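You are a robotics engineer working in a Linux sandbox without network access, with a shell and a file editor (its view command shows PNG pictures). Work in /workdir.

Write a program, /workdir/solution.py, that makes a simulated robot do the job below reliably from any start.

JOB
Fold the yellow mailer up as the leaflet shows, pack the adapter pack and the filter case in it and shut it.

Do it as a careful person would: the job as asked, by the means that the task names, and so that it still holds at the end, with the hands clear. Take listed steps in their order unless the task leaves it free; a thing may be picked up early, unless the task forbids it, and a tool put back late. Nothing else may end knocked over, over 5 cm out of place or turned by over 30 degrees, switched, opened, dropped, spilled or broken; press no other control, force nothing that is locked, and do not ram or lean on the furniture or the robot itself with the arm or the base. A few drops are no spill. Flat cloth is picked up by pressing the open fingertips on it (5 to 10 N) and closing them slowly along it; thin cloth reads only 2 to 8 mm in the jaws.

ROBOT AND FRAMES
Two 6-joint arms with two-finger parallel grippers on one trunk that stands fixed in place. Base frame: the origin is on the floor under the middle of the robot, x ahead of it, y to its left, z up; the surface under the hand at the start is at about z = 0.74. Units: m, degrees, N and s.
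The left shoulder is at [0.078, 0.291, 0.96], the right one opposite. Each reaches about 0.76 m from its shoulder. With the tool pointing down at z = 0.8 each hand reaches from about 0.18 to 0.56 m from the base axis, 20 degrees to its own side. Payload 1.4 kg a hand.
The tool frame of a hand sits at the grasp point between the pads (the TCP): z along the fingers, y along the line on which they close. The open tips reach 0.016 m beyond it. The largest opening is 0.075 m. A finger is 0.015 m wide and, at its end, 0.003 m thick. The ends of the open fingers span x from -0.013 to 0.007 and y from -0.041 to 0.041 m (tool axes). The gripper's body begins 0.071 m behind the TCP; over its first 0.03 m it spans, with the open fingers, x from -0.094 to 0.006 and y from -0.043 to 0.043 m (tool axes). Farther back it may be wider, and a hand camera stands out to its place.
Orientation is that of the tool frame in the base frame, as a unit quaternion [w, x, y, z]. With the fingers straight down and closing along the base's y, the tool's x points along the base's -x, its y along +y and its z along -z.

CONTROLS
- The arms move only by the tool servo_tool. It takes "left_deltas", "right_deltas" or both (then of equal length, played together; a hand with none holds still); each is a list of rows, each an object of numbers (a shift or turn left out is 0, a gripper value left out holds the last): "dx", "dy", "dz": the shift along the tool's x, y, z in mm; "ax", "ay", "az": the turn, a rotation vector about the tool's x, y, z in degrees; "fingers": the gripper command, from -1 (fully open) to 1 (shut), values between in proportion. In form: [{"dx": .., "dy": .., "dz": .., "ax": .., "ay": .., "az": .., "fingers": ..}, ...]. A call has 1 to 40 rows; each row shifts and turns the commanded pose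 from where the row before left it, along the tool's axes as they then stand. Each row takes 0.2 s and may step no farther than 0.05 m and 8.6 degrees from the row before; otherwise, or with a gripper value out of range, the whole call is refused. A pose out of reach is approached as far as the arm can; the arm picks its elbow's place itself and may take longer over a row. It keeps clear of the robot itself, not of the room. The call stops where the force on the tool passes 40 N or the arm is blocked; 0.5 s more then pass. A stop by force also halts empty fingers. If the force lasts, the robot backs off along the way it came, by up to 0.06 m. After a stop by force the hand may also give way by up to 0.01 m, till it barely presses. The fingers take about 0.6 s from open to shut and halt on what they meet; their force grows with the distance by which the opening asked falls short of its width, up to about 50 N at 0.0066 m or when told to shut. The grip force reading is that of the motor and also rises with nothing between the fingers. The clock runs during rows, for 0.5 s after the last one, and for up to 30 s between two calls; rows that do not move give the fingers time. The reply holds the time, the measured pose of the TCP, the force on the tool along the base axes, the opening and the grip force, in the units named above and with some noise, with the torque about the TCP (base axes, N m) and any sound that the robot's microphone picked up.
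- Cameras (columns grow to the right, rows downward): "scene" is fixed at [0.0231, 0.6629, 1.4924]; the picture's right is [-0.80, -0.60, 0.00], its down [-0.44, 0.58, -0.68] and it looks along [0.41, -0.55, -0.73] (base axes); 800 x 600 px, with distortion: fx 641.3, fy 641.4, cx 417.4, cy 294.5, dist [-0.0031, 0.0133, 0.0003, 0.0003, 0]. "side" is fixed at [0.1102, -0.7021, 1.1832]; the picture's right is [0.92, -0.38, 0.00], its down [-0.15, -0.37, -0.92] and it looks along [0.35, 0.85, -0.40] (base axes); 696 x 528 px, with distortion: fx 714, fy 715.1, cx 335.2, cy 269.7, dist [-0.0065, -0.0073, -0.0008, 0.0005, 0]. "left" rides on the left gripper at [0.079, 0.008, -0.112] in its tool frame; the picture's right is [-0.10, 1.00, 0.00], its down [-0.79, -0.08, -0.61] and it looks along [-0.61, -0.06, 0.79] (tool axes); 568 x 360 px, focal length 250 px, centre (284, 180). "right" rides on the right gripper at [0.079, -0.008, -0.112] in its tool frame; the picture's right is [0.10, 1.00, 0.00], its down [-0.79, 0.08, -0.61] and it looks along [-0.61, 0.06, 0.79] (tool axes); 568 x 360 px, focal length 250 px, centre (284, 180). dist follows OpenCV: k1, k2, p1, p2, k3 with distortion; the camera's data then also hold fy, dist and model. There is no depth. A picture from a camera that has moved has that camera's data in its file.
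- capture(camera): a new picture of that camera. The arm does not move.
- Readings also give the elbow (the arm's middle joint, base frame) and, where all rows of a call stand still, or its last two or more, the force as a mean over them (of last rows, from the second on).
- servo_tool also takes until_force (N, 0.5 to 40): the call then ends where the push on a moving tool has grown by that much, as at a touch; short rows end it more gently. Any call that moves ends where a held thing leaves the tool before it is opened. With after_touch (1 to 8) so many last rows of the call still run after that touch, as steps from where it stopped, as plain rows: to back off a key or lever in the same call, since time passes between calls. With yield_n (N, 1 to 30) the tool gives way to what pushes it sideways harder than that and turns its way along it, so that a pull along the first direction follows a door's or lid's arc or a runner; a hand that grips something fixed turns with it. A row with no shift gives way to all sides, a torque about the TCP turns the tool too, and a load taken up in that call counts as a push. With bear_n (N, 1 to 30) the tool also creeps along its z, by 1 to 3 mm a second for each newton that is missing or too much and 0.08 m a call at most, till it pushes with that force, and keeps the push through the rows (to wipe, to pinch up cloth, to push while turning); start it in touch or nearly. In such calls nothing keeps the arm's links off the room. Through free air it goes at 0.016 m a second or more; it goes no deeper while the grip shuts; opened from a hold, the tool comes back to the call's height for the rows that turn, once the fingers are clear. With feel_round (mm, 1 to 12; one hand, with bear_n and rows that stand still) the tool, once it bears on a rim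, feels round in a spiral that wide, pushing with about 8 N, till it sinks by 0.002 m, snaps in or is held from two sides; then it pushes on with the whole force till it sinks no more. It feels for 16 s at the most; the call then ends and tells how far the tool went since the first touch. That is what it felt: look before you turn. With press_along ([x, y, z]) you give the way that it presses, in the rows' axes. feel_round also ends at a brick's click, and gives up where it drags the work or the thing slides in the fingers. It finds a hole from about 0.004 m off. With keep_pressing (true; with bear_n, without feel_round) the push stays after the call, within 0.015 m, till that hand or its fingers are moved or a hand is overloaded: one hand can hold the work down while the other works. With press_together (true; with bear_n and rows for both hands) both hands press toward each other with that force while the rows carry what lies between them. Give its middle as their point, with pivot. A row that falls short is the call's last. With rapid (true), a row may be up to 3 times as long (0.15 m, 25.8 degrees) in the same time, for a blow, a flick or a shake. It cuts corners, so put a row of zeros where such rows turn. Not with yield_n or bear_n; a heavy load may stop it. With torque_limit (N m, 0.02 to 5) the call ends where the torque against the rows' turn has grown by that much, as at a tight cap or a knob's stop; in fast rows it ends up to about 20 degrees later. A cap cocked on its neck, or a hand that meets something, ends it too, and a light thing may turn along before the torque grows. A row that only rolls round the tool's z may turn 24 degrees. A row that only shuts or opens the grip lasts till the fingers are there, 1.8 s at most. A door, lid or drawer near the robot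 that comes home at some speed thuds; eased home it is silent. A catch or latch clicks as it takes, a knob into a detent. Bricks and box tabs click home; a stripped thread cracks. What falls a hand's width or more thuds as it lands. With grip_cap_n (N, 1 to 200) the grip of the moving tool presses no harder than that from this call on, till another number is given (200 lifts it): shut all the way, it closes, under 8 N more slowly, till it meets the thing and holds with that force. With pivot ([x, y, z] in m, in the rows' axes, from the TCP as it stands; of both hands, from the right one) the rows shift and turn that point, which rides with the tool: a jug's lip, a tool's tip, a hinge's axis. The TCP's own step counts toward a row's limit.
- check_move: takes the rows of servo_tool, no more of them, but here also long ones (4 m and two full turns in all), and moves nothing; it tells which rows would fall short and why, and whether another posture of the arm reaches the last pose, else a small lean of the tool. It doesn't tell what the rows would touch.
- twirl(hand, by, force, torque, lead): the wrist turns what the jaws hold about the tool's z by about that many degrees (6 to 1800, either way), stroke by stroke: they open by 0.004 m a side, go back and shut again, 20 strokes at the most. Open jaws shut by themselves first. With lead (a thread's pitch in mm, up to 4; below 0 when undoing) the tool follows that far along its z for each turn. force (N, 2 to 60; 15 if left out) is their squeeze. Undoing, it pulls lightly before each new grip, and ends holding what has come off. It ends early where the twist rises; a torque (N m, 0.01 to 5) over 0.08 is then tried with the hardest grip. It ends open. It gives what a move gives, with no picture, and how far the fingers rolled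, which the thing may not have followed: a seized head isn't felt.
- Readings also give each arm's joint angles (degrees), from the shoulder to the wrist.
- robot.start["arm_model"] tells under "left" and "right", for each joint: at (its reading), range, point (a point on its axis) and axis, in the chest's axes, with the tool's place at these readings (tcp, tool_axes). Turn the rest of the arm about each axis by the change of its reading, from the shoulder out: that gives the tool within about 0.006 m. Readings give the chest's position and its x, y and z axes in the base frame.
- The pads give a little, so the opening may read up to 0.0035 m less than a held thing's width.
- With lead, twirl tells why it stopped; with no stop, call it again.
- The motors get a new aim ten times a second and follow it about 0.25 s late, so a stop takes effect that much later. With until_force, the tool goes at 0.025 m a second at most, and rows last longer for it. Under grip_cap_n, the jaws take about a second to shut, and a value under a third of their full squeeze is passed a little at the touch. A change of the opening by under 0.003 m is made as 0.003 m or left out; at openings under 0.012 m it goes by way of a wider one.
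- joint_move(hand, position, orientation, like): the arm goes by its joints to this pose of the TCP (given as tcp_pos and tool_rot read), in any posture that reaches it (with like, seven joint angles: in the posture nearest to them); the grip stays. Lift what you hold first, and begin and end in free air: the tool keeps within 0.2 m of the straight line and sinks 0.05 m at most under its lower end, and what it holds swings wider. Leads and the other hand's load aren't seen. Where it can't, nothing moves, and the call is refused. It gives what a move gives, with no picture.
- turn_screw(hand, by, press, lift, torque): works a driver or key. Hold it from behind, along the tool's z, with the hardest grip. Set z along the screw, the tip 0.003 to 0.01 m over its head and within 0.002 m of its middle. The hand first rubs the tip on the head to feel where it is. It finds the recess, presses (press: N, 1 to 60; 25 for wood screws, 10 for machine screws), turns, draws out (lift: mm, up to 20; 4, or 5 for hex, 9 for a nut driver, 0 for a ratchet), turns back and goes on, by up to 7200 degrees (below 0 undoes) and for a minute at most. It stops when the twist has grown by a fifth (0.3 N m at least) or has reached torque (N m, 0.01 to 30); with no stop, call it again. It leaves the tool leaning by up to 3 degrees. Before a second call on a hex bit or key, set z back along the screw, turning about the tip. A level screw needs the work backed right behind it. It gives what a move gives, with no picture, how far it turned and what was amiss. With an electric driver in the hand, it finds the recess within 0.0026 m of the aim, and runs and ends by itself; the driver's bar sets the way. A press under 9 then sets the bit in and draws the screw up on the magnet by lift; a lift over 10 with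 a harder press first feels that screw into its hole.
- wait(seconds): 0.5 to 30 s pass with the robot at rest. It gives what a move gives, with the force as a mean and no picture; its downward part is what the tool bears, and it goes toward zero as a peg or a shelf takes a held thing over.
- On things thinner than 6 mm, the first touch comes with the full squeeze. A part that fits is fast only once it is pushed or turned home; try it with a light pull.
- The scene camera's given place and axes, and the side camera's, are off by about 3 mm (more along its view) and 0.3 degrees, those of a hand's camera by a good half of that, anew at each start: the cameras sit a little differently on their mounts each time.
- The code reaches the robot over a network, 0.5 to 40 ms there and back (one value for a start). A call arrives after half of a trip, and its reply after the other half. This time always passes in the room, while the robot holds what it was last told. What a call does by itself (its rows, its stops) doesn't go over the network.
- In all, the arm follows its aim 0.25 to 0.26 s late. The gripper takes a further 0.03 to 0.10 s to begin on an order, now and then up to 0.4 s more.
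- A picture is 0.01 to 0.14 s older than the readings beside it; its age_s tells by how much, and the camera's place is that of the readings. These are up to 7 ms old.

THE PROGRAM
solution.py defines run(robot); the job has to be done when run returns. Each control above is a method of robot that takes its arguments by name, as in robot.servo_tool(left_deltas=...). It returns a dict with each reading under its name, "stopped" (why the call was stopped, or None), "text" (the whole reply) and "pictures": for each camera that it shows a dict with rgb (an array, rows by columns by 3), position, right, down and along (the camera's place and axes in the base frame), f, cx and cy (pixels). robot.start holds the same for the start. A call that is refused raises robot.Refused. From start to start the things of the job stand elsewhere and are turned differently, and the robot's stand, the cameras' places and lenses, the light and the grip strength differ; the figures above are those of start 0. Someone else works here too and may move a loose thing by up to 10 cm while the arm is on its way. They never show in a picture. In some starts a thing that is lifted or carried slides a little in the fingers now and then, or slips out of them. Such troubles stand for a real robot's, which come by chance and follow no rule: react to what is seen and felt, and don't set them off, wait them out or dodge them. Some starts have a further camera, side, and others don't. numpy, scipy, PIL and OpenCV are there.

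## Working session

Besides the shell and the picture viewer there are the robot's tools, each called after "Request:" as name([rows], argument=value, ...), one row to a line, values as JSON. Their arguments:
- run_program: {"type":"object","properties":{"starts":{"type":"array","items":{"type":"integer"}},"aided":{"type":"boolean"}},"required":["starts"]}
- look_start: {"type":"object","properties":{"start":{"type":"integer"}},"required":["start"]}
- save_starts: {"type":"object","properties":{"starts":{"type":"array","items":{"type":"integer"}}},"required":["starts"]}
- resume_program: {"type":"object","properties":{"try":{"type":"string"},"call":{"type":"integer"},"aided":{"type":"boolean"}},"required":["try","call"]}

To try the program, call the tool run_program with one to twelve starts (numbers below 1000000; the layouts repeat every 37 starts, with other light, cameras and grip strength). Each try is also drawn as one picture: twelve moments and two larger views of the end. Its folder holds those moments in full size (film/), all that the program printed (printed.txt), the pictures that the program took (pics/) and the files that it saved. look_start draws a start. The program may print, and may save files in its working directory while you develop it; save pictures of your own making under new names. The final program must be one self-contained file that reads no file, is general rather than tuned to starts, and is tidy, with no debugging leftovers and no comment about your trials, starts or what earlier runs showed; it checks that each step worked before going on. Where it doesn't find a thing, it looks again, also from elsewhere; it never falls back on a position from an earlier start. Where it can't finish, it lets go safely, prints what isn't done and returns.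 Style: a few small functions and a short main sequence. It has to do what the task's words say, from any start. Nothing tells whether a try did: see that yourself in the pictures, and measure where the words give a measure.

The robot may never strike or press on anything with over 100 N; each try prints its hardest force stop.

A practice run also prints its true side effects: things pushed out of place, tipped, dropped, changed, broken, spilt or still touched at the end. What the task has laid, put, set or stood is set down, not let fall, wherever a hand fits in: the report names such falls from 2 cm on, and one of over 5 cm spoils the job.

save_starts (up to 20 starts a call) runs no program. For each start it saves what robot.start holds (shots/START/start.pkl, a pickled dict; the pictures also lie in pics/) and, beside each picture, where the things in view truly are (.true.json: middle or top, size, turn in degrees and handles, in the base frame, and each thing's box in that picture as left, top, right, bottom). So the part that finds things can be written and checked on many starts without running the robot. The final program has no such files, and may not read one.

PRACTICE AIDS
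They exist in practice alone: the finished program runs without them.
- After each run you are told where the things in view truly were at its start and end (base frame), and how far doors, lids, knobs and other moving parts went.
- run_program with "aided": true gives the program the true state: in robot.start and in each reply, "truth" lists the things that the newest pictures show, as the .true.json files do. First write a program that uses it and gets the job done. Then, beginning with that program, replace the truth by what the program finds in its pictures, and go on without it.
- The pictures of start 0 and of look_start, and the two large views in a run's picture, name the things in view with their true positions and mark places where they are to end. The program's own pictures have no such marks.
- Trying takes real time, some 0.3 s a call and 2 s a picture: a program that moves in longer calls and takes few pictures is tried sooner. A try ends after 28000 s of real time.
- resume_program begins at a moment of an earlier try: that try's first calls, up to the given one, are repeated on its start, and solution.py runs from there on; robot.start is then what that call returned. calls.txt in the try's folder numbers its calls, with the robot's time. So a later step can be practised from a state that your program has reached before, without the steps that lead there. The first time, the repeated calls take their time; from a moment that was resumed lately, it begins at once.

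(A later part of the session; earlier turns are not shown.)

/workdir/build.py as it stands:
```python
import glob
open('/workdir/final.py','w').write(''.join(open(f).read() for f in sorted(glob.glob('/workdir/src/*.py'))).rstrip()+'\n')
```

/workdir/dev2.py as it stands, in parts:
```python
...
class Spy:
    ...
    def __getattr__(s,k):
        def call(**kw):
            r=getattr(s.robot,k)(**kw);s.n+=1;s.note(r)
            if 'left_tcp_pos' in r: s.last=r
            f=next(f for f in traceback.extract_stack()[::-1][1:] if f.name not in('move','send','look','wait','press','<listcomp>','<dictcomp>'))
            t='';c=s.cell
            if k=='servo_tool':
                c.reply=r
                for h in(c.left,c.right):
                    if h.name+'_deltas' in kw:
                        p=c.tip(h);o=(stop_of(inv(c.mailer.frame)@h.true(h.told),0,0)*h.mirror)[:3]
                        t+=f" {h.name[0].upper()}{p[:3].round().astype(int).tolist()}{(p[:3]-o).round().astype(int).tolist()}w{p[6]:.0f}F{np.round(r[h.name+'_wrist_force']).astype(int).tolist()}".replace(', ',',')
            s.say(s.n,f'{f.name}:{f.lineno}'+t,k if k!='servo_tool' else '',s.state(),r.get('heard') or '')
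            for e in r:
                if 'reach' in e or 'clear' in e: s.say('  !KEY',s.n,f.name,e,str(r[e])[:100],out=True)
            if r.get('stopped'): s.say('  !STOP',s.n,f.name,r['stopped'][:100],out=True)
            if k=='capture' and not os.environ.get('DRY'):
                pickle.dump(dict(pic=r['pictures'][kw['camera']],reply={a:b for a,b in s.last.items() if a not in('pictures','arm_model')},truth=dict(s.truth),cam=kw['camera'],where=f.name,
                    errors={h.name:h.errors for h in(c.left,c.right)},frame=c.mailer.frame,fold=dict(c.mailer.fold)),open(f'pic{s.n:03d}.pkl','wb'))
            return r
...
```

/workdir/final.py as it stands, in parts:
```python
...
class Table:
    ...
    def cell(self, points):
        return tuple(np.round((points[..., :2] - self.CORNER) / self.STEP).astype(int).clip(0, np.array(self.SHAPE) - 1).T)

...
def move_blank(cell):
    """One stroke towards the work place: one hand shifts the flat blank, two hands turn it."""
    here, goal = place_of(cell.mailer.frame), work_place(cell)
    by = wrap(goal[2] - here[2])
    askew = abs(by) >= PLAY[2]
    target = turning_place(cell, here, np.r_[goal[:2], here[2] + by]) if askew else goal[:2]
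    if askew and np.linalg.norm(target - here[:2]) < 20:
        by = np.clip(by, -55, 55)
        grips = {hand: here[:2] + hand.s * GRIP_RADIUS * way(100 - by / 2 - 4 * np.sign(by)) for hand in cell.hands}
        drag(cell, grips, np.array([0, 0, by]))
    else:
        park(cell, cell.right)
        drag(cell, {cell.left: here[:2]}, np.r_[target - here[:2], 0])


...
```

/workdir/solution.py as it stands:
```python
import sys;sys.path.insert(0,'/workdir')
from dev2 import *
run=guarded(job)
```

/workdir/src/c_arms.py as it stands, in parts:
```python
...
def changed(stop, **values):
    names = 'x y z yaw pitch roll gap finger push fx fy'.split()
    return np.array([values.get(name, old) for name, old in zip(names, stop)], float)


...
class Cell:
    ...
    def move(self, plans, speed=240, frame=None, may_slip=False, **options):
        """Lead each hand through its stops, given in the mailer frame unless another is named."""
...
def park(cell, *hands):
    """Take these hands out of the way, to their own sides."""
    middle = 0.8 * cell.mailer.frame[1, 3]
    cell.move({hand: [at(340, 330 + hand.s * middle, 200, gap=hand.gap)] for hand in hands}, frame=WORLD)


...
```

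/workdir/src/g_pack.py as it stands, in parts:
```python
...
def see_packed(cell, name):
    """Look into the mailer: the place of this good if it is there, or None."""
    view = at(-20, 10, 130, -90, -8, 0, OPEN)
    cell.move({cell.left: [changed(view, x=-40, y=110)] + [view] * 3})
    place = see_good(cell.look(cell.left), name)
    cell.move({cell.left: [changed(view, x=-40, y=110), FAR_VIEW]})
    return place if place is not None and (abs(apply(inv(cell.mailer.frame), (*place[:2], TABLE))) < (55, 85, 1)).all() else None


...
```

```bash
cd /workdir && python - <<'E'
def sub(f,a,b):
    s=open(f).read();assert s.count(a)==1,(f,a,s.count(a));open(f,'w').write(s.replace(a,b))
sub('src/g_pack.py',"""    cell.move({cell.left: [changed(view, x=-40, y=110)] + [view] * 3})
""","""    park(cell, cell.right)
    cell.move({cell.left: [changed(view, x=-40, y=110)] + [view] * 3})
""")
sub('dev2.py',"""e,str(r[e])[:100],out=True)""","""e[:5],str(r[e])[8:100],out=True)""")
E
python build.py; ARM=14 python dry2.py 8 | cut -c1-100
```

```text
  solved 0.0 [5, 5] [346.  73.   1.] [346.  73.   1.]
   drag 1 [346.  73.   1.] [345. 110.   1.] gap 29
   drag 2 [345. 110.   1.] [345. 110.  10.] gap 28
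   drag 1 [345. 110.  10.] [350. 140.  10.] gap 17
slide the blank within reach x3
  solved 0.0 [5, 5] [350. 140.  10.] [346.  73.   1.]
   box to [392. 140.  10.]
!! roll_side 1067 grip,arm,shelf,limL,limR [11. 11. 42. 30. 61.] rows [0 2 0 0 0] / 2
   turn good [ 252. -227.  -46.]
dry 8 290 calls 553 s [11.2 11.2 14.1  6.   6. ]
```

Request:
run_program(starts=[4,6,22,8], aided=true)

```text
start 4: the program ran to its end; ended at 143 s after 94 calls; force stops 2, the hardest at 40 N; side effects: none; picture: runs/073_start4/film.png
truly, at the start (base frame, m): yellow mailer middle [0.317, 0.136, 0.741], turned -151.0 degrees; adapter pack middle [0.286, -0.217, 0.753], turned 14.0 degrees; yellow mailer inside top [0.319, 0.133, 0.743], turned -151.0 degrees; filter case middle [0.308, -0.305, 0.752], turned 14.0 degrees; goods tray middle [0.297, -0.261, 0.746], turned 14.0 degrees; yellow mailer right lid wing middle [0.316, -0.064, 0.741], turned to 0.0 degrees (shut 90.0, open 0.0); yellow mailer tuck flap middle [0.442, -0.085, 0.741], turned to -0.0 degrees (shut 90.0, open 0.0); yellow mailer back wall middle [0.36, 0.06, 0.741], turned to -0.0 degrees (shut 90.0, open 0.0); yellow mailer lid middle [0.402, -0.014, 0.741], turned to -0.0 degrees (shut 90.0, open 0.0); yellow mailer front wall middle [0.275, 0.212, 0.741], turned to 0.0 degrees (shut 90.0, open 0.0); yellow mailer right outer wall middle [0.214, 0.078, 0.741], turned to -0.0 degrees (shut 90.0, open 0.0); yellow mailer right back ear middle [0.264, 0.007, 0.741], turned to 0.0 degrees (shut 90.0, open 0.0); yellow mailer left outer wall middle [0.421, 0.194, 0.741], turned to -0.0 degrees (shut 90.0, open 0.0); yellow mailer right wall top middle [0.184, 0.061, 0.741], turned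 to 0.0 degrees (shut 90.0, open 0.0); yellow mailer right front ear middle [0.179, 0.157, 0.741], turned to -0.0 degrees (shut 90.0, open 0.0); yellow mailer left back ear middle [0.455, 0.115, 0.741], turned to 0.0 degrees (shut 90.0, open 0.0)
truly, at the end (base frame, m): yellow mailer middle [0.365, 0.133, 0.741], turned -86.0 degrees; adapter pack middle [0.286, -0.217, 0.753], turned 14.0 degrees; yellow mailer inside top [0.369, 0.133, 0.743], turned -86.0 degrees; filter case middle [0.308, -0.305, 0.752], turned 14.0 degrees; yellow mailer left front ear middle [0.273, 0.237, 0.742], turned to 0.3 degrees (shut 90.0, open 0.0); yellow mailer left wall top middle [0.356, 0.286, 0.742], turned to 0.1 degrees (shut 90.0, open 0.0); yellow mailer right wall top middle [0.375, -0.019, 0.742], turned to 0.1 degrees (shut 90.0, open 0.0); yellow mailer left outer wall middle [0.358, 0.252, 0.742], turned to 0.4 degrees (shut 90.0, open 0.0); yellow mailer right outer wall middle [0.373, 0.014, 0.742], turned to 0.1 degrees (shut 90.0, open 0.0); yellow mailer right front ear middle [0.287, 0.018, 0.742], turned to 0.7 degrees (shut 90.0, open 0.0); yellow mailer left inner wall middle [0.354, 0.319, 0.742], turned to 0.0 degrees (shut 90.0, open 0.0); yellow mailer right inner wall middle [0.377, -0.053, 0.742], turned to 0.0 degrees (shut 90.0, open 0.0); yellow mailer right back ear middle [0.458, 0.029, 0.742], turned to 0.5 degrees (shut 90.0, open 0.0); yellow mailer left back ear middle [0.444, 0.248, 0.742], turned to 0.9 degrees (shut 90.0, open 0.0); yellow mailer front wall middle [0.279, 0.128, 0.742], turned to 0.2 degrees (shut 90.0, open 0.0); yellow mailer back wall middle [0.452, 0.139, 0.742], turned to 0.1 degrees (shut 90.0, open 0.0)
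truly, parts that move: yellow mailer right lid wing turns from 90 (shut) to 0 (open) degrees: 0 at the start, 0 to 0.1 on the way, 0.1 at the end; yellow mailer tuck flap turns from 90 (shut) to 0 (open) degrees: -0 at the start, -0 to -0 on the way, 0 at the end; yellow mailer back wall turns from 90 (shut) to 0 (open) degrees: -0 at the start, -0 to 0.1 on the way, 0.1 at the end; yellow mailer lid turns from 90 (shut) to 0 (open) degrees: -0 at the start, -0.1 to -0 on the way, -0.1 at the end; yellow mailer front wall turns from 90 (shut) to 0 (open) degrees: 0 at the start, 0 to 0.2 on the way, 0.2 at the end; yellow mailer right outer wall turns from 90 (shut) to 0 (open) degrees: -0 at the start, -0 to 0.4 on the way, 0.1 at the end; yellow mailer right back ear turns from 90 (shut) to 0 (open) degrees: 0 at the start, 0 to 0.5 on the way, 0.5 at the end; yellow mailer left outer wall turns from 90 (shut) to 0 (open) degrees: -0 at the start, -0 to 0.8 on the way, 0.4 at the end
  solved 2.4 [5, 5] [316.4 138.6 -60.4] [317. 136. -61.]
  !STOP 28 drag stopped in row 10 (left hand): the force on the tool passed its limit at 40 N (the readings are from
slide the blank within reach: the arm stopped: stopped in row 10 (left hand): the force on the tool passed its limit at 40 N (the readings are from after the stop); the commanded pose is now the measured one
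  !STOP 36 drag stopped in row 10 (left hand): the force on the tool passed its limit at 40 N (the readings are from
slide the blank within reach: the arm stopped: stopped in row 10 (left hand): the force on the tool passed its limit at 40 N (the readings are from after the stop); the commanded pose is now the measured one
slide the blank within reach x10
ENDED Failed('could not slide the blank within reach') ['job:90', 'lay_out:1372', 'achieve:97', 'achieve:1362']

start 6: the program ran to its end; ended at 646 s after 302 calls; force stops 0; side effects: none; picture: runs/073_start6/film.png
truly, at the start (base frame, m): yellow mailer middle [0.401, 0.219, 0.741], turned -87.0 degrees; adapter pack middle [0.326, -0.053, 0.753], turned 76.0 degrees; yellow mailer inside top [0.405, 0.219, 0.743], turned -87.0 degrees; filter case middle [0.414, -0.075, 0.752], turned 76.0 degrees; yellow mailer front wall middle [0.314, 0.214, 0.741], turned to 0.0 degrees (shut 90.0, open 0.0); yellow mailer left front ear middle [0.309, 0.324, 0.741], turned to -0.0 degrees (shut 90.0, open 0.0); yellow mailer left outer wall middle [0.394, 0.338, 0.741], turned to -0.0 degrees (shut 90.0, open 0.0); yellow mailer right front ear middle [0.321, 0.105, 0.741], turned to -0.0 degrees (shut 90.0, open 0.0); yellow mailer left wall top middle [0.392, 0.372, 0.741], turned to 0.0 degrees (shut 90.0, open 0.0); yellow mailer left inner wall middle [0.391, 0.405, 0.741], turned to 0.0 degrees (shut 90.0, open 0.0); yellow mailer right outer wall middle [0.407, 0.1, 0.741], turned to -0.0 degrees (shut 90.0, open 0.0); yellow mailer back wall middle [0.488, 0.224, 0.741], turned to -0.0 degrees (shut 90.0, open 0.0); yellow mailer left back ear middle [0.48, 0.334, 0.741], turned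 to 0.0 degrees (shut 90.0, open 0.0); yellow mailer right wall top middle [0.409, 0.067, 0.741], turned to 0.0 degrees (shut 90.0, open 0.0); yellow mailer right back ear middle [0.492, 0.114, 0.741], turned to 0.0 degrees (shut 90.0, open 0.0); yellow mailer right inner wall middle [0.411, 0.033, 0.741], turned to 0.0 degrees (shut 90.0, open 0.0)
truly, at the end (base frame, m): yellow mailer middle [0.404, 0.14, 0.741], turned -80.0 degrees; adapter pack middle [0.395, 0.174, 0.752], turned 100.0 degrees; yellow mailer inside top [0.408, 0.141, 0.743], turned -80.0 degrees; filter case middle [0.41, 0.106, 0.751], turned 100.0 degrees; yellow mailer left wall top middle [0.389, 0.224, 0.803], turned to 83.1 degrees (shut 90.0, open 0.0); yellow mailer right wall top middle [0.418, 0.056, 0.803], turned to 84.8 degrees (shut 90.0, open 0.0); yellow mailer left front ear middle [0.358, 0.219, 0.771], turned to 89.5 degrees (shut 90.0, open 0.0); yellow mailer right front ear middle [0.387, 0.051, 0.771], turned to 89.5 degrees (shut 90.0, open 0.0); goods tray middle [0.37, -0.065, 0.746], turned 76.0 degrees; yellow mailer left outer wall middle [0.388, 0.227, 0.772], turned to 89.6 degrees (shut 90.0, open 0.0); yellow mailer left lid wing middle [0.391, 0.216, 0.778], turned to 89.6 degrees (shut 90.0, open 0.0); yellow mailer left inner wall middle [0.39, 0.22, 0.773], turned to 96.2 degrees (shut 90.0, open 0.0); yellow mailer right outer wall middle [0.419, 0.053, 0.772], turned to 89.6 degrees (shut 90.0, open 0.0); yellow mailer right lid wing middle [0.417, 0.064, 0.778], turned to 89.0 degrees (shut 90.0, open 0.0); yellow mailer right inner wall middle [0.418, 0.06, 0.773], turned to 94.5 degrees (shut 90.0, open 0.0); yellow mailer left back ear middle [0.419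, 0.229, 0.77], turned to 89.5 degrees (shut 90.0, open 0.0)
truly, parts that move: yellow mailer front wall turns from 90 (shut) to 0 (open) degrees: 0 at the start, 0 to 142.1 on the way, 89.1 at the end; yellow mailer left front ear turns from 90 (shut) to 0 (open) degrees: -0 at the start, -15.5 to 141.1 on the way, 89.5 at the end; yellow mailer left outer wall turns from 90 (shut) to 0 (open) degrees: -0 at the start, -0 to 90.4 on the way, 89.6 at the end; yellow mailer right front ear turns from 90 (shut) to 0 (open) degrees: -0 at the start, -15.5 to 140.6 on the way, 89.5 at the end; yellow mailer left wall top turns from 90 (shut) to 0 (open) degrees: 0 at the start, -0.3 to 99.1 on the way, 83.1 at the end; yellow mailer left inner wall turns from 90 (shut) to 0 (open) degrees: 0 at the start, 0 to 106.5 on the way, 96.2 at the end; yellow mailer right outer wall turns from 90 (shut) to 0 (open) degrees: -0 at the start, -1.4 to 90.4 on the way, 89.6 at the end; yellow mailer back wall turns from 90 (shut) to 0 (open) degrees: -0 at the start, -0.2 to 154 on the way, 91.3 at the end
  solved 2.5 [5, 5] [401.1 216.1   2.9] [401. 219.   3.]
  solved 2.4 [5, 5] [401.  217.1   8.9] [401. 219.   9.]
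lift the front wall x2
pack the filter case: the filter case is not in the fingers
pack the filter case x2

start 22: the program ran to its end; ended at 596 s after 281 calls; force stops 0; side effects: none; picture: runs/073_start22/film.png
truly, at the start (base frame, m): yellow mailer middle [0.467, 0.064, 0.741], turned -21.0 degrees; adapter pack middle [0.551, -0.239, 0.753], turned -69.0 degrees; yellow mailer inside top [0.468, 0.067, 0.743], turned -21.0 degrees; filter case middle [0.466, -0.271, 0.752], turned -69.0 degrees; goods tray middle [0.508, -0.255, 0.746], turned -69.0 degrees; yellow mailer front wall middle [0.436, -0.017, 0.741], turned to 0.0 degrees (shut 90.0, open 0.0); yellow mailer left front ear middle [0.334, 0.022, 0.741], turned to -0.0 degrees (shut 90.0, open 0.0); yellow mailer right front ear middle [0.539, -0.055, 0.741], turned to -0.0 degrees (shut 90.0, open 0.0); yellow mailer left lid wing middle [0.435, 0.261, 0.741], turned to 0.0 degrees (shut 90.0, open 0.0); yellow mailer tuck flap middle [0.556, 0.301, 0.741], turned to -0.0 degrees (shut 90.0, open 0.0); yellow mailer left outer wall middle [0.355, 0.106, 0.741], turned to -0.0 degrees (shut 90.0, open 0.0); yellow mailer right outer wall middle [0.578, 0.022, 0.741], turned to -0.0 degrees (shut 90.0, open 0.0); yellow mailer left back ear middle [0.394, 0.183, 0.741], turned to 0.0 degrees (shut 90.0, open 0.0); yellow mailer left wall top middle [0.324, 0.118, 0.741], turned to 0.0 degrees (shut 90.0, open 0.0); yellow mailer right wall top middle [0.61, 0.01, 0.741], turned to 0.0 degrees (shut 90.0, open 0.0); yellow mailer lid middle [0.528, 0.225, 0.741], turned to -0.0 degrees (shut 90.0, open 0.0)
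truly, at the end (base frame, m): yellow mailer middle [0.392, 0.13, 0.741], turned -83.0 degrees; adapter pack middle [0.387, 0.16, 0.752], turned -83.0 degrees; yellow mailer inside top [0.396, 0.131, 0.743], turned -83.0 degrees; filter case middle [0.4, 0.091, 0.751], turned -84.0 degrees; yellow mailer right wall top middle [0.403, 0.046, 0.803], turned to 81.8 degrees (shut 90.0, open 0.0); yellow mailer left wall top middle [0.381, 0.215, 0.803], turned to 83.9 degrees (shut 90.0, open 0.0); yellow mailer left front ear middle [0.35, 0.211, 0.771], turned to 89.5 degrees (shut 90.0, open 0.0); yellow mailer right front ear middle [0.371, 0.042, 0.771], turned to 89.5 degrees (shut 90.0, open 0.0); yellow mailer right outer wall middle [0.403, 0.042, 0.772], turned to 89.6 degrees (shut 90.0, open 0.0); yellow mailer right lid wing middle [0.402, 0.054, 0.778], turned to 89.4 degrees (shut 90.0, open 0.0); yellow mailer left outer wall middle [0.381, 0.218, 0.772], turned to 89.6 degrees (shut 90.0, open 0.0); yellow mailer right inner wall middle [0.402, 0.049, 0.773], turned to 97.5 degrees (shut 90.0, open 0.0); yellow mailer left lid wing middle [0.383, 0.206, 0.778], turned to 90.7 degrees (shut 90.0, open 0.0); yellow mailer left inner wall middle [0.382, 0.211, 0.773], turned to 95.3 degrees (shut 90.0, open 0.0); yellow mailer right back ear middle [0.433, 0.05, 0.77], turned to 89.5 degrees (shut 90.0, open 0.0); yellow mailer left back ear middle [0.412, 0.218, 0.77], turned to 89.5 degrees (shut 90.0, open 0.0)
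truly, parts that move: yellow mailer front wall turns from 90 (shut) to 0 (open) degrees: 0 at the start, 0 to 139 on the way, 89.2 at the end; yellow mailer left front ear turns from 90 (shut) to 0 (open) degrees: -0 at the start, -8.6 to 144.3 on the way, 89.5 at the end; yellow mailer right front ear turns from 90 (shut) to 0 (open) degrees: -0 at the start, -8.6 to 140.5 on the way, 89.5 at the end; yellow mailer left lid wing turns from 90 (shut) to 0 (open) degrees: 0 at the start, 0 to 152.4 on the way, 90.7 at the end; yellow mailer tuck flap turns from 90 (shut) to 0 (open) degrees: -0 at the start, -0.9 to 123 on the way, 88.4 at the end; yellow mailer left outer wall turns from 90 (shut) to 0 (open) degrees: -0 at the start, -0.1 to 90.4 on the way, 89.6 at the end; yellow mailer right outer wall turns from 90 (shut) to 0 (open) degrees: -0 at the start, -0.3 to 90.4 on the way, 89.6 at the end; yellow mailer left back ear turns from 90 (shut) to 0 (open) degrees: 0 at the start, -55.7 to 139.1 on the way, 89.5 at the end
  solved 1.6 [5, 5] [474.1  69.8  69.8] [467.  64.  69.]
slide the blank within reach x4
  solved 1.6 [5, 5] [397.6 137.6  11.8] [389. 131.  11.]

start 8: the program ran to its end; ended at 795 s after 376 calls; force stops 1, the hardest at 40 N; side effects: filter case was let fall 3 cm into its place; picture: runs/073_start8/film.png
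truly, at the start (base frame, m): yellow mailer middle [0.346, 0.073, 0.741], turned -89.0 degrees; adapter pack middle [0.252, -0.227, 0.753], turned 44.0 degrees; yellow mailer inside top [0.35, 0.073, 0.743], turned -89.0 degrees; filter case middle [0.314, -0.291, 0.752], turned 44.0 degrees; goods tray middle [0.283, -0.259, 0.746], turned 44.0 degrees; yellow mailer right inner wall middle [0.35, -0.113, 0.741], turned to 0.0 degrees (shut 90.0, open 0.0); yellow mailer left inner wall middle [0.341, 0.259, 0.741], turned to 0.0 degrees (shut 90.0, open 0.0); yellow mailer right wall top middle [0.349, -0.08, 0.741], turned to 0.0 degrees (shut 90.0, open 0.0); yellow mailer right front ear middle [0.263, -0.039, 0.741], turned to -0.0 degrees (shut 90.0, open 0.0); yellow mailer left wall top middle [0.342, 0.226, 0.741], turned to 0.0 degrees (shut 90.0, open 0.0); yellow mailer right outer wall middle [0.349, -0.046, 0.741], turned to -0.0 degrees (shut 90.0, open 0.0); yellow mailer left outer wall middle [0.343, 0.192, 0.741], turned to -0.0 degrees (shut 90.0, open 0.0); yellow mailer left front ear middle [0.257, 0.181, 0.741], turned to -0.0 degrees (shut 90.0, open 0.0); yellow mailer right back ear middle [0.434, -0.035, 0.741], turned to 0.0 degrees (shut 90.0, open 0.0); yellow mailer left back ear middle [0.429, 0.185, 0.741], turned to 0.0 degrees (shut 90.0, open 0.0); yellow mailer front wall middle [0.259, 0.071, 0.741], turned to 0.0 degrees (shut 90.0, open 0.0)
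truly, at the end (base frame, m): yellow mailer middle [0.409, 0.128, 0.741], turned -87.0 degrees; adapter pack middle [0.406, 0.16, 0.752], turned 93.0 degrees; yellow mailer inside top [0.413, 0.128, 0.743], turned -87.0 degrees; filter case middle [0.427, 0.086, 0.751], turned 3.0 degrees; yellow mailer right wall top middle [0.414, 0.043, 0.802], turned to 93.1 degrees (shut 90.0, open 0.0); yellow mailer left wall top middle [0.405, 0.213, 0.803], turned to 82.4 degrees (shut 90.0, open 0.0); yellow mailer right outer wall middle [0.414, 0.04, 0.772], turned to 89.6 degrees (shut 90.0, open 0.0); yellow mailer right front ear middle [0.382, 0.041, 0.771], turned to 89.5 degrees (shut 90.0, open 0.0); yellow mailer left front ear middle [0.373, 0.211, 0.771], turned to 89.5 degrees (shut 90.0, open 0.0); yellow mailer right inner wall middle [0.413, 0.047, 0.772], turned to 86.2 degrees (shut 90.0, open 0.0); yellow mailer right lid wing middle [0.413, 0.066, 0.783], turned to 131.8 degrees (shut 90.0, open 0.0); yellow mailer left outer wall middle [0.405, 0.216, 0.772], turned to 89.6 degrees (shut 90.0, open 0.0); yellow mailer left lid wing middle [0.406, 0.204, 0.778], turned to 91.0 degrees (shut 90.0, open 0.0); yellow mailer left inner wall middle [0.405, 0.209, 0.773], turned to 96.8 degrees (shut 90.0, open 0.0); yellow mailer right back ear middle [0.444, 0.045, 0.77], turned to 89.5 degrees (shut 90.0, open 0.0); yellow mailer left back ear middle [0.436, 0.215, 0.77], turned to 89.5 degrees (shut 90.0, open 0.0)
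truly, parts that move: yellow mailer right inner wall turns from 90 (shut) to 0 (open) degrees: 0 at the start, 0 to 105.9 on the way, 86.2 at the end; yellow mailer left inner wall turns from 90 (shut) to 0 (open) degrees: 0 at the start, 0 to 110 on the way, 96.8 at the end; yellow mailer right wall top turns from 90 (shut) to 0 (open) degrees: 0 at the start, -0.6 to 99.3 on the way, 93.1 at the end; yellow mailer right front ear turns from 90 (shut) to 0 (open) degrees: -0 at the start, -12.6 to 139.7 on the way, 89.5 at the end; yellow mailer left wall top turns from 90 (shut) to 0 (open) degrees: 0 at the start, -0.5 to 98.4 on the way, 82.4 at the end; yellow mailer right outer wall turns from 90 (shut) to 0 (open) degrees: -0 at the start, -0.2 to 90.4 on the way, 89.6 at the end; yellow mailer left outer wall turns from 90 (shut) to 0 (open) degrees: -0 at the start, -0 to 90.4 on the way, 89.6 at the end; yellow mailer left front ear turns from 90 (shut) to 0 (open) degrees: -0 at the start, -12.6 to 141.8 on the way, 89.5 at the end
  solved 1.7 [5, 5] [348.4  74.9   1.5] [346.  73.   1.]
slide the blank within reach x3
  solved 2.1 [5, 5] [359.5 131.1   7.2] [356. 131.   7.]
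  !KEY 195 grip right ow 3: the arm would meet the robot's body; short by 0.016 m and 0.0 degrees)
  !KEY 196 grip right ow 1: the arm would meet the robot's body; short by 0.033 m and 0.0 degrees)
  !KEY 197 grip right ow 1: the arm would meet the robot's body; short by 0.048 m and 0.0 degrees)
  !KEY 198 grip right ow 1: the arm would meet the robot's body; short by 0.051 m and 0.0 degrees)
  !KEY 199 grip right ow 1: the arm would meet the robot's body; short by 0.049 m and 0.0 degrees)
  !KEY 200 grip right ow 1: the arm would meet the robot's body; short by 0.045 m and 0.0 degrees)
  !KEY 201 grip right ow 1: the arm would meet the robot's body; short by 0.052 m and 0.0 degrees)
  !KEY 202 grip right ow 1: the arm would meet the robot's body; short by 0.053 m and 0.0 degrees)
  !KEY 203 grip right ow 1: the arm would meet the robot's body; short by 0.047 m and 0.0 degrees)
pack the adapter pack: a pose is out of reach
pack the adapter pack x2
  !STOP 256 fetch stopped in row 8 (right hand): the held thing left the tool; the commanded pose is now the measured 
pack the filter case: the arm stopped: stopped in row 8 (right hand): the held thing left the tool; the commanded pose is now the measured one
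  !STOP 277 pack stopped in row 4 (right hand): the force on the tool passed its limit at 40 N (the readings are from
pack the filter case: the arm stopped: stopped in row 4 (right hand): the force on the tool passed its limit at 40 N (the readings are from after the stop); the commanded pose is now the measured one
pack the filter case x2
fold the left lid wing x2
shut the lid x3
```

View /workdir/runs/073_start22/film.png

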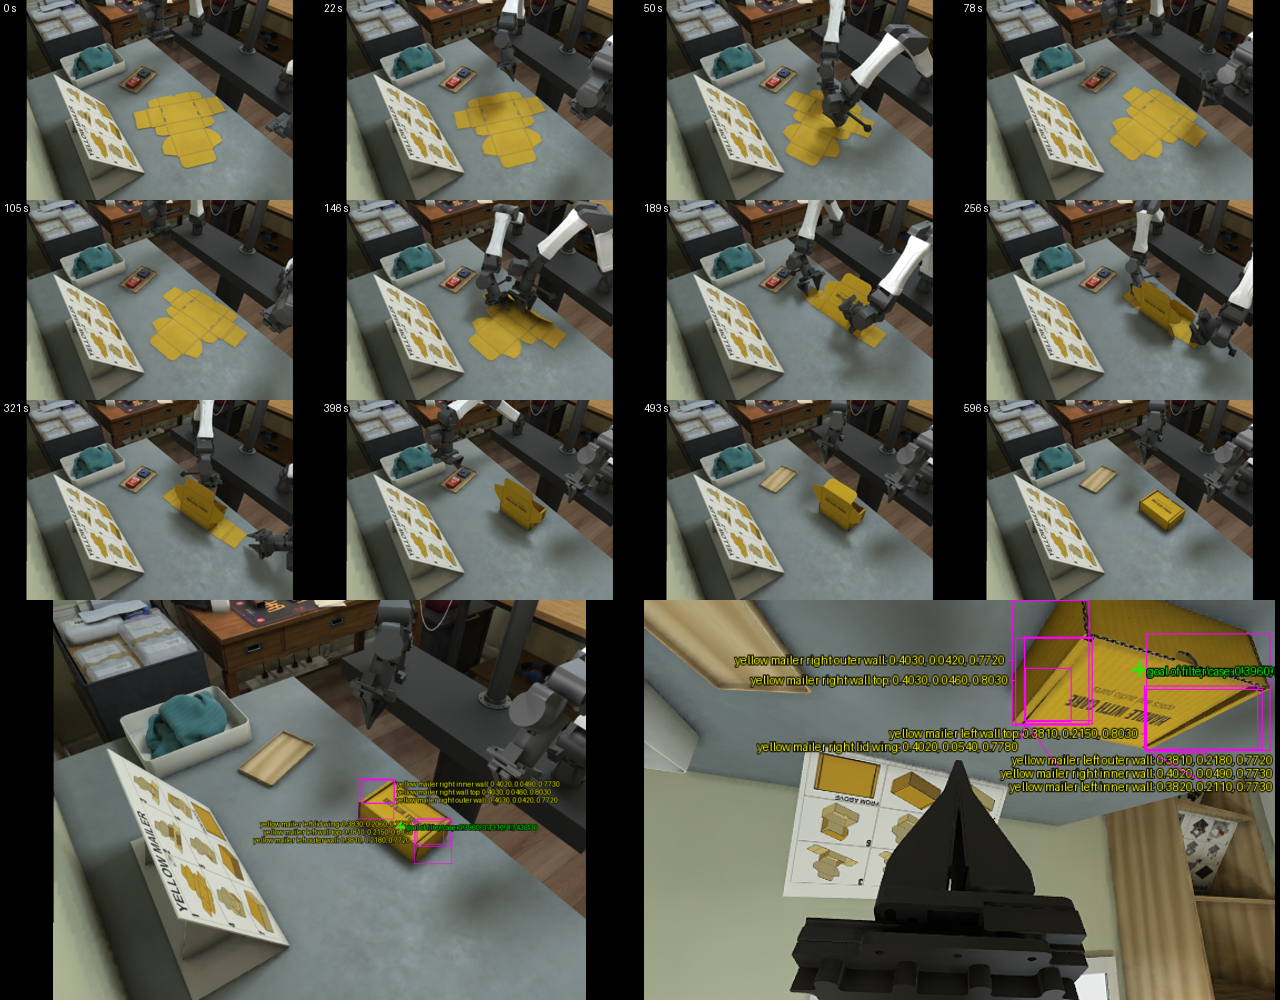

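```bash
cd /workdir; cp final.py old/final_073.py; sed -n 27,200p runs/073_start4/log.txt | grep "drag\|seen" | cut -c1-150; echo; grep -A6 "ACT slide the blank" runs/073_start22/log.txt | grep "drag\|seen"| cut -c1-150; echo; awk '/ACT lift the front wall 1/{f=1} /ACT fold the front/{f=0} f' runs/073_start6/log.txt | grep -v survey | cut -c1-150
```

```text
27 drag:822 L[-1,-1,11][-1,-1,1]w0F[-1,0,2]   
28 drag:823 L[0,0,5][-28,-56,1]w0F[0,-1,4]  M=(320,135,-61,0,0) 
  !STOP 28 drag stopped in row 10 (left hand): the force on the tool passed its limit at 40 N (the readings are from
  seen 0.85 0.93 [320.8 138.8 -60.5] [-1.2  2.8  0.5] 
35 drag:822 L[1,5,9][1,5,-2]w0F[-1,-1,3]   
36 drag:823 L[1,5,5][-24,-47,1]w0F[0,-1,4]  M=(323,136,-61,0,0) 
  !STOP 36 drag stopped in row 10 (left hand): the force on the tool passed its limit at 40 N (the readings are from
  seen 0.85 0.93 [324.6 138.9 -60.8] [-0.4  1.9  0.2] 
43 drag:822 L[2,4,9][2,4,-2]w0F[0,-1,2]   
44 drag:823 L[1,8,2][-22,-40,-2]w0F[-12,1,31]  M=(325,137,-61,0,0) 
45 drag:826 L[2,10,69][1,2,-3]w0F[1,-1,-4]   
  seen 0.83 0.93 [324.6 139.8 -60.7] [-0.4  2.8  0.3] 
50 drag:822 L[1,5,9][1,5,-2]w0F[-2,2,2]   
51 drag:823 L[1,8,2][-24,-39,-2]w0F[-14,1,32]   
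52 drag:826 L[2,11,67][1,3,-5]w0F[0,0,-2]   
  seen 0.85 0.93 [324.8 139.  -60.8] [-0.2  2.   0.2] 
57 drag:822 L[-1,3,9][-1,3,-1]w0F[0,0,2]   
58 drag:823 L[-1,7,3][-24,-40,-1]w0F[-13,1,26]   
59 drag:826 L[1,9,69][2,2,-3]w0F[-1,1,-2]  M=(326,137,-61,0,0) 
  seen 0.85 0.93 [324.7 139.4 -60.7] [-1.3  2.4  0.3] 
64 drag:822 L[0,3,9][0,3,-2]w0F[-4,1,1]   
65 drag:823 L[0,8,3][-24,-40,-1]w0F[-13,1,27]   
66 drag:826 L[0,9,67][-1,1,-5]w0F[0,-1,-1]   
  seen 0.85 0.93 [326.  139.8 -60.7] [0.  2.8 0.3] 
70 drag:822 L[-60,79,10][0,5,-1]w0F[0,0,2] R[57,75,12][-3,1,1]w0F[-1,-2,2]   
71 drag:823 L[-87,1,2][14,52,3]w0F[6,9,16] R[96,-5,2][7,36,1]w0F[-7,-8,16]  M=(335,134,-19,0,0) 
72 drag:826 L[-88,4,68][-1,3,-4]w0F[3,0,-2] R[94,-4,71][-2,1,-2]w0F[-2,-2,-3]  M=(335,134,-19,1,0) 
  seen 0.89 0.93 [334.6 136.4 -18.8] [-0.4  2.4  0.2] 
76 drag:822 L[-14,96,10][4,3,0]w0F[0,0,3] R[14,92,11][-3,-1,1]w0F[-2,-3,1]   
77 drag:823 L[-51,76,2][52,25,5]w0F[5,6,16] R[56,80,2][-28,27,1]w0F[-10,-8,16]  M=(340,132,-1,0,0) 
78 drag:826 L[-51,79,68][0,2,-4]w0F[2,0,-2] R[53,78,71][-3,-2,-1]w0F[0,1,-3]   
  seen 0.91 0.91 [339.6 134.7  -0.6] [-0.4  2.7  0.4] 
82 drag:822 L[1,95,9][4,0,-2]w0F[-1,1,2] R[-1,94,11][-3,-1,0]w0F[-3,-2,2]   
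83 drag:823 L[-14,94,2][55,3,6]w0F[5,3,13] R[17,95,3][-30,8,2]w0F[-6,-2,14]  M=(343,132,5,0,0) 
84 drag:826 L[-12,95,70][2,1,-2]w0F[-1,1,-3] R[15,94,72][-2,-1,-1]w0F[0,0,-1]  M=(343,132,5,1,0) 
  seen 0.88 0.91 [342.5 134.1   5.2] [-0.5  2.1  0.2] 
89 drag:822 L[5,3,10][5,3,-1]w0F[0,-1,2]   
90 drag:823 L[35,5,3][-37,-1,0]w0F[-9,0,23]  low=1 M=(364,133,4,0,0) 
91 drag:826 L[37,5,70][2,0,-3]w0F[1,-2,-4]  low=0 M=(365,133,4,0,0) 
  seen 0.79 0.91 [364.  135.3   4.2] [-1.   2.3  0.2] 

27 drag:822 L[-1,1,12][-1,1,1]w0F[-3,2,2]   
28 drag:823 L[28,59,3][-12,-46,12]w0F[4,-4,11]  M=(433,100,67,0,0) 
29 drag:826 L[28,59,71][0,0,-2]w0F[-2,1,-1]  M=(432,101,67,0,0) 
33 drag:822 L[41,85,11][-1,-1,0]w0F[0,0,3] R[-45,87,10][-3,2,0]w0F[-6,-4,2]   
34 drag:823 L[84,4,5][-13,28,2]w0F[-4,1,14] R[-89,-2,2][21,28,11]w0F[6,-1,8]  lbe=1 M=(438,89,27,0,0) 
35 drag:826 L[82,7,72][-2,3,-2]w0F[1,0,-1] R[-91,0,72][-2,2,0]w0F[0,-1,-2]  M=(437,89,27,1,0) 
39 drag:822 L[7,94,11][-1,0,1]w0F[-3,1,2] R[-8,96,14][0,1,3]w0F[0,0,2]   
40 drag:823 L[34,88,4][-33,15,1]w0F[-9,0,16] R[-42,85,2][43,7,13]w0F[6,0,11]  M=(438,88,14,0,0) 
41 drag:826 L[34,86,72][0,-2,-1]w0F[0,0,-2] R[-42,87,70][0,2,-2]w0F[2,2,-3]  M=(438,88,14,1,0) 
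46 drag:822 L[-2,0,11][-2,0,1]w0F[-3,1,2]   
47 drag:823 L[-47,71,2][30,-33,10]w0F[3,-4,10]  M=(390,130,11,0,0) 
48 drag:826 L[-48,71,71][0,0,-1]w0F[0,-1,-4]  M=(389,131,11,1,0) 

ACT lift the front wall 1
54 park:631 R[-117,359,199][1,0,-1]w0F[3,2,-1]   
55 catch_front_wall:880 L[-83,25,8][1,0,-1]w75F[-2,2,2]   
56 catch_front_wall:880 L[-84,25,0][3,0,1]w75F[4,-1,11]   
57 catch_front_wall:881 L[-84,26,1][6,2,4]w68F[-2,-4,19]  fw=3 M=(401,219,9,0,0) 
58 catch_front_wall:882 L[-77,25,15][-16,8,14]w59F[-2,0,15]  fw=0 M=(402,219,9,0,0) 
59 catch_front_wall:883 L[-95,25,37][0,0,-1]w75F[3,-2,-1]  M=(402,219,9,1,0) 
  seen 0.77 0.88 [401.1 217.4   9.1] [-0.9 -1.6  0.1] fw=1/0
ACT lift the front wall 2
63 park:631 R[-119,360,200][0,1,0]w75F[-4,-2,-2]   
64 catch_front_wall:880 L[-84,24,9][0,-1,0]w75F[-1,0,2]   
65 catch_front_wall:880 L[-85,24,1][2,-1,1]w75F[-1,0,4]   
66 catch_front_wall:881 L[-85,25,1][6,2,5]w66F[-3,-3,19]  fw=2 M=(402,219,9,0,0) 
67 catch_front_wall:882 L[-78,25,16][-18,8,15]w64F[-3,-2,19]  fw=32 
68 catch_front_wall:883 L[-95,24,37][0,-1,-1]w75F[2,-1,-2]  fw=10 M=(402,219,9,1,0) 
  seen 0.76 0.88 [400.6 217.7   9.1] [-1.4 -1.3  0.1] fw=10/10
lift the front wall x2
MARK (1, 'lift the front wall') call 71 t=101.7 real=201
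```

```bash
cd /workdir && awk '/ACT pack the adapter pack 1/{f=1} /ACT fold the tuck/{f=0} f' runs/073_start8/log.txt | grep -v "capture  $\|survey\|KEY\|park\|see_packed" | sed 's/w75F.*\]  / /' | cut -c1-140 | grep -v "^\(19[6-9]\|20[0-3]\)"; echo; awk '/ACT pack the filter case 1/{f=1} /ACT fold the tuck/{f=0} f' runs/073_start6/log.txt | grep -v "capture  $\|survey\|KEY\|park\|see_packed" | cut -c1-140
```

```text
ACT pack the adapter pack 1
191 find_good:1150 R[-52,463,239][-1,2,-1]w74F[2,0,0]   
  good ada [ 251.5 -226.7  134.8] [ 252. -227.  134.]
193 pick:1186 R[-214,316,109][1,1,1]w74F[0,0,2]   
  good ada [ 254.6 -227.6  134.8] [ 252. -227.  134.]
195 grip:1173 R[-211,322,79][-6,-6,70]w74F[0,0,1]   
204 back_off:643 L[-82,173,213][1,-1,2]w20F[0,1,-1]   
205 back_off:643 R[-215,316,209][2,1,9]w74F[1,-1,-2]   
  seen 0.38 0.90 [395.3 132.5  11.2] [4.3 0.5 1.2] 
  good ada None [ 252. -227.  134.]
ACT pack the adapter pack 2
213 find_good:1150 R[-55,460,250][1,-1,10]  
  good ada [ 251.9 -226.9  134.8] [ 252. -227.  134.]
215 pick:1186 R[-202,338,118][1,2,10]  
  good ada [ 254.6 -226.8  134.8] [ 252. -227.  134.]
217 grip:1173 R[-208,328,21][0,3,12]  
218 grip:1174 R[-208,328,21][0,3,12]w51F[0,0,0]  ada=(251,-227,753,44,0) 
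219 turn_good:1203 R[-208,327,23][0,2,10]w51F[1,0,-2]  ada=(251,-226,755,44,0) 
220 turn_good:1204 R[-209,325,20][-1,0,11]w51F[3,3,7]  ada=(251,-230,753,169,0) 
221 turn_good:1205 R[-210,324,128][-2,-1,9]  
222 find_good:1150 R[-57,464,249][-1,3,9]  
  good ada [ 251.1 -229.2   80. ] [ 251. -230.  259.]
224 pick:1186 R[-219,342,118][-2,2,11]  
  good ada [ 254.1 -228.6   79.2] [ 251. -230.  259.]
226 grip:1173 R[-207,324,20][0,0,11]  
227 grip:1174 R[-207,324,20][1,0,11]w51F[0,-1,0]   
228 fetch:1214 R[-209,324,48][-1,0,9]w51F[-1,0,-4]  ada=(249,-230,781,169,0) 
229 fetch:1215 R[3,151,92][0,1,7]w51F[0,-2,-4]  ada=(418,-18,826,102,1) 
230 pack:1236 R[5,-33,71][0,2,13]w51F[1,0,1]  ada=(384,165,806,102,12) 
231 pack:1238 R[4,-35,24][-1,0,11]w51F[0,0,1]  ada=(384,166,758,101,12) 
232 pack:1240 R[5,-36,23][0,-1,10]w61F[1,1,0]  ada=(384,167,752,101,0) 
233 pack:1241 R[-27,147,130][3,-3,10]  
  seen 0.39 0.80 [395.9 131.8  10.4] [ 4.9 -0.2  0.4] 
  good ada [386.5 168.7  11. ] [384. 167. 191.]
pack the adapter pack x2
MARK (4, 'pack the adapter pack') call 240 t=471.9 real=1009
  good fil None [ 314. -291.  134.]
ACT pack the filter case 1
245 find_good:1150 R[-51,459,249][-1,-1,9]  
  good fil None [ 314. -291.  134.]
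247 find_good:1150 R[-20,302,249][1,-1,9]  
  good fil None [ 314. -291.  134.]
249 find_good:1150 R[-124,365,248][-1,0,8]  
  good fil [ 318.1 -291.7   43.8] [ 314. -291.  134.]
251 pick:1186 R[-166,409,119][-1,-2,11]  
  good fil [ 315.1 -293.3   44.5] [ 314. -291.  134.]
253 grip:1173 R[-154,401,22][0,-1,13]  
254 grip:1174 R[-154,400,22][-1,-2,13]w55F[0,0,0]  fil=(312,-288,753,44,0) 
255 fetch:1214 R[-155,400,51][-2,-2,12]w55F[0,0,-4]  fil=(311,-288,781,44,0) 
256 fetch:1215 R[7,148,95][4,-2,10]w27F[2,3,2]  fil=(416,1,748,-14,0) 
  !STOP 256 fetch stopped in row 8 (right hand): the held thing left the tool; the commanded pose is now the measured 
257 back_off:643 L[-84,173,212][0,2,0]w20F[0,0,-2]   
258 back_off:643 R[-33,147,199][-2,-1,-1]w20F[1,0,-2]   
  seen 0.38 0.81 [395.9 132.3  10.7] [4.9 0.3 0.7] 
  good fil None [416.   1.  76.]
ACT pack the filter case 2
266 find_good:1150 R[-52,461,240][1,1,0]  
  good fil [418.8 -12.1  77. ] [416.   1.  76.]
268 pick:1186 R[-20,139,109][-2,-1,1]  
  good fil [412.3   1.6 163.8] [416.   1.  76.]
270 pick:1186 R[-22,126,108][-1,1,0]  
  good fil [410.3   3.3  75.5] [416.   1.  76.]
272 grip:1173 R[-4,132,14][3,1,5] rwt=83 riw=96 M=(391,154,10,0,0) ada=(384,184,752,101,0) 
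273 grip:1174 R[-8,132,10][-1,1,1]w55F[0,-1,0]  ada=(384,185,752,101,0) fil=(416,-1,749,-14,0) 
274 fetch:1214 R[-8,133,39][-1,2,0]w55F[3,5,-3]  fil=(415,-2,776,-14,0) 
275 fetch:1215 R[2,152,84][-1,2,-1]w55F[0,0,-4]  lid=-1 fil=(430,-17,822,11,0) 
276 pack:1236 R[5,35,66][0,0,8]w55F[-1,7,12]  rwt=86 riw=94 M=(391,154,10,1,0) ada=(384,184,752,101,0) fil=(409,100,807,11,13) 
277 pack:1238 R[13,34,48][8,-1,35]w55F[-2,-3,-1]  rwt=95 riw=85 M=(394,148,10,1,0) ada=(386,180,752,101,0) fil=(418,102,786,11,14) 
  !STOP 277 pack stopped in row 4 (right hand): the force on the tool passed its limit at 40 N (the readings are from
278 back_off:643 L[-84,172,212][0,-1,1]w20F[1,0,-2]  fil=(418,102,787,11,14) 
279 back_off:643 R[-27,20,201][1,-1,1]w74F[-3,-8,-3]  riw=86 M=(395,139,10,0,0) ada=(388,172,752,101,0) fil=(418,94,751,12,0) 
  seen 0.35 0.76 [400.  140.1  10.1] [5.  1.1 0.1] 
  good fil [421.2  97.3 103. ] [418.  94. 102.]
pack the filter case x2
MARK (4, 'pack the filter case') call 286 t=551.1 real=1148
MARK (5, 'pack_goods') call 286 t=551.1 real=1148

ACT pack the filter case 1
218 find_good:1150 R[-45,467,241][-1,-1,1]w75F[-1,-1,0]   
  good fil [409.7 -84.8  75.5] [413. -75. 166.]
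220 pick:1186 R[-35,215,109][0,-2,2]w75F[-1,0,1]   
  good fil [409.4 -78.2  76.2] [413. -75. 166.]
222 grip:1173 R[-19,217,12][-1,-1,3]w75F[0,1,1]  fil=(362,-58,752,75,0) 
223 grip:1174 R[-19,218,11][-1,0,2]w0F[2,1,-1]   
224 back_off:643 L[-82,175,210][1,0,-1]w20F[-1,1,-1]   
225 back_off:643 R[-56,204,200][-2,1,0]w20F[0,0,-2]   
  seen 0.43 0.80 [390.9 139.3  10.3] [-2.1 -1.7  0.3] 
  good fil [362.  -57.   75.5] [362. -58. 165.]
ACT pack the filter case 2
233 find_good:1150 R[-46,469,240][-1,1,0]w75F[2,0,0]   
  good fil [358.6 -66.7 164.5] [362. -58. 165.]
235 pick:1186 R[-81,189,111][0,-1,3]w75F[-1,0,1]   
  good fil [357.8 -60.2 165.2] [362. -58. 165.]
237 grip:1173 R[-66,192,11][0,1,2]w75F[0,0,2]   
238 grip:1174 R[-66,193,11][0,1,2]w55F[0,0,1]  fil=(361,-60,753,75,0) 
239 fetch:1214 R[-66,193,39][0,2,0]w55F[2,3,-4]  fil=(361,-61,780,75,0) 
240 fetch:1215 R[1,152,83][-2,2,-2]w55F[1,0,-2]  fil=(419,-9,824,100,0) 
241 pack:1236 R[4,33,61][-1,-2,3]w55F[-3,-6,0]  fil=(399,109,802,101,12) 
242 pack:1238 R[3,34,16][-2,-1,3]w55F[-1,0,2]  fil=(399,108,757,101,12) 
243 pack:1240 R[4,35,14][-1,0,1]w65F[2,4,0]  fil=(399,108,751,101,0) 
244 pack:1241 R[-31,149,121][-1,-1,1]w75F[4,5,0]   
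  seen 0.39 0.74 [392.9 137.4  10.1] [-0.1 -3.6  0.1] 
  good fil [398.8 107.2 100.8] [399. 108. 191.]
pack the filter case x2
MARK (4, 'pack the filter case') call 251 t=512.8 real=1102
MARK (5, 'pack_goods') call 251 t=512.8 real=1102
```

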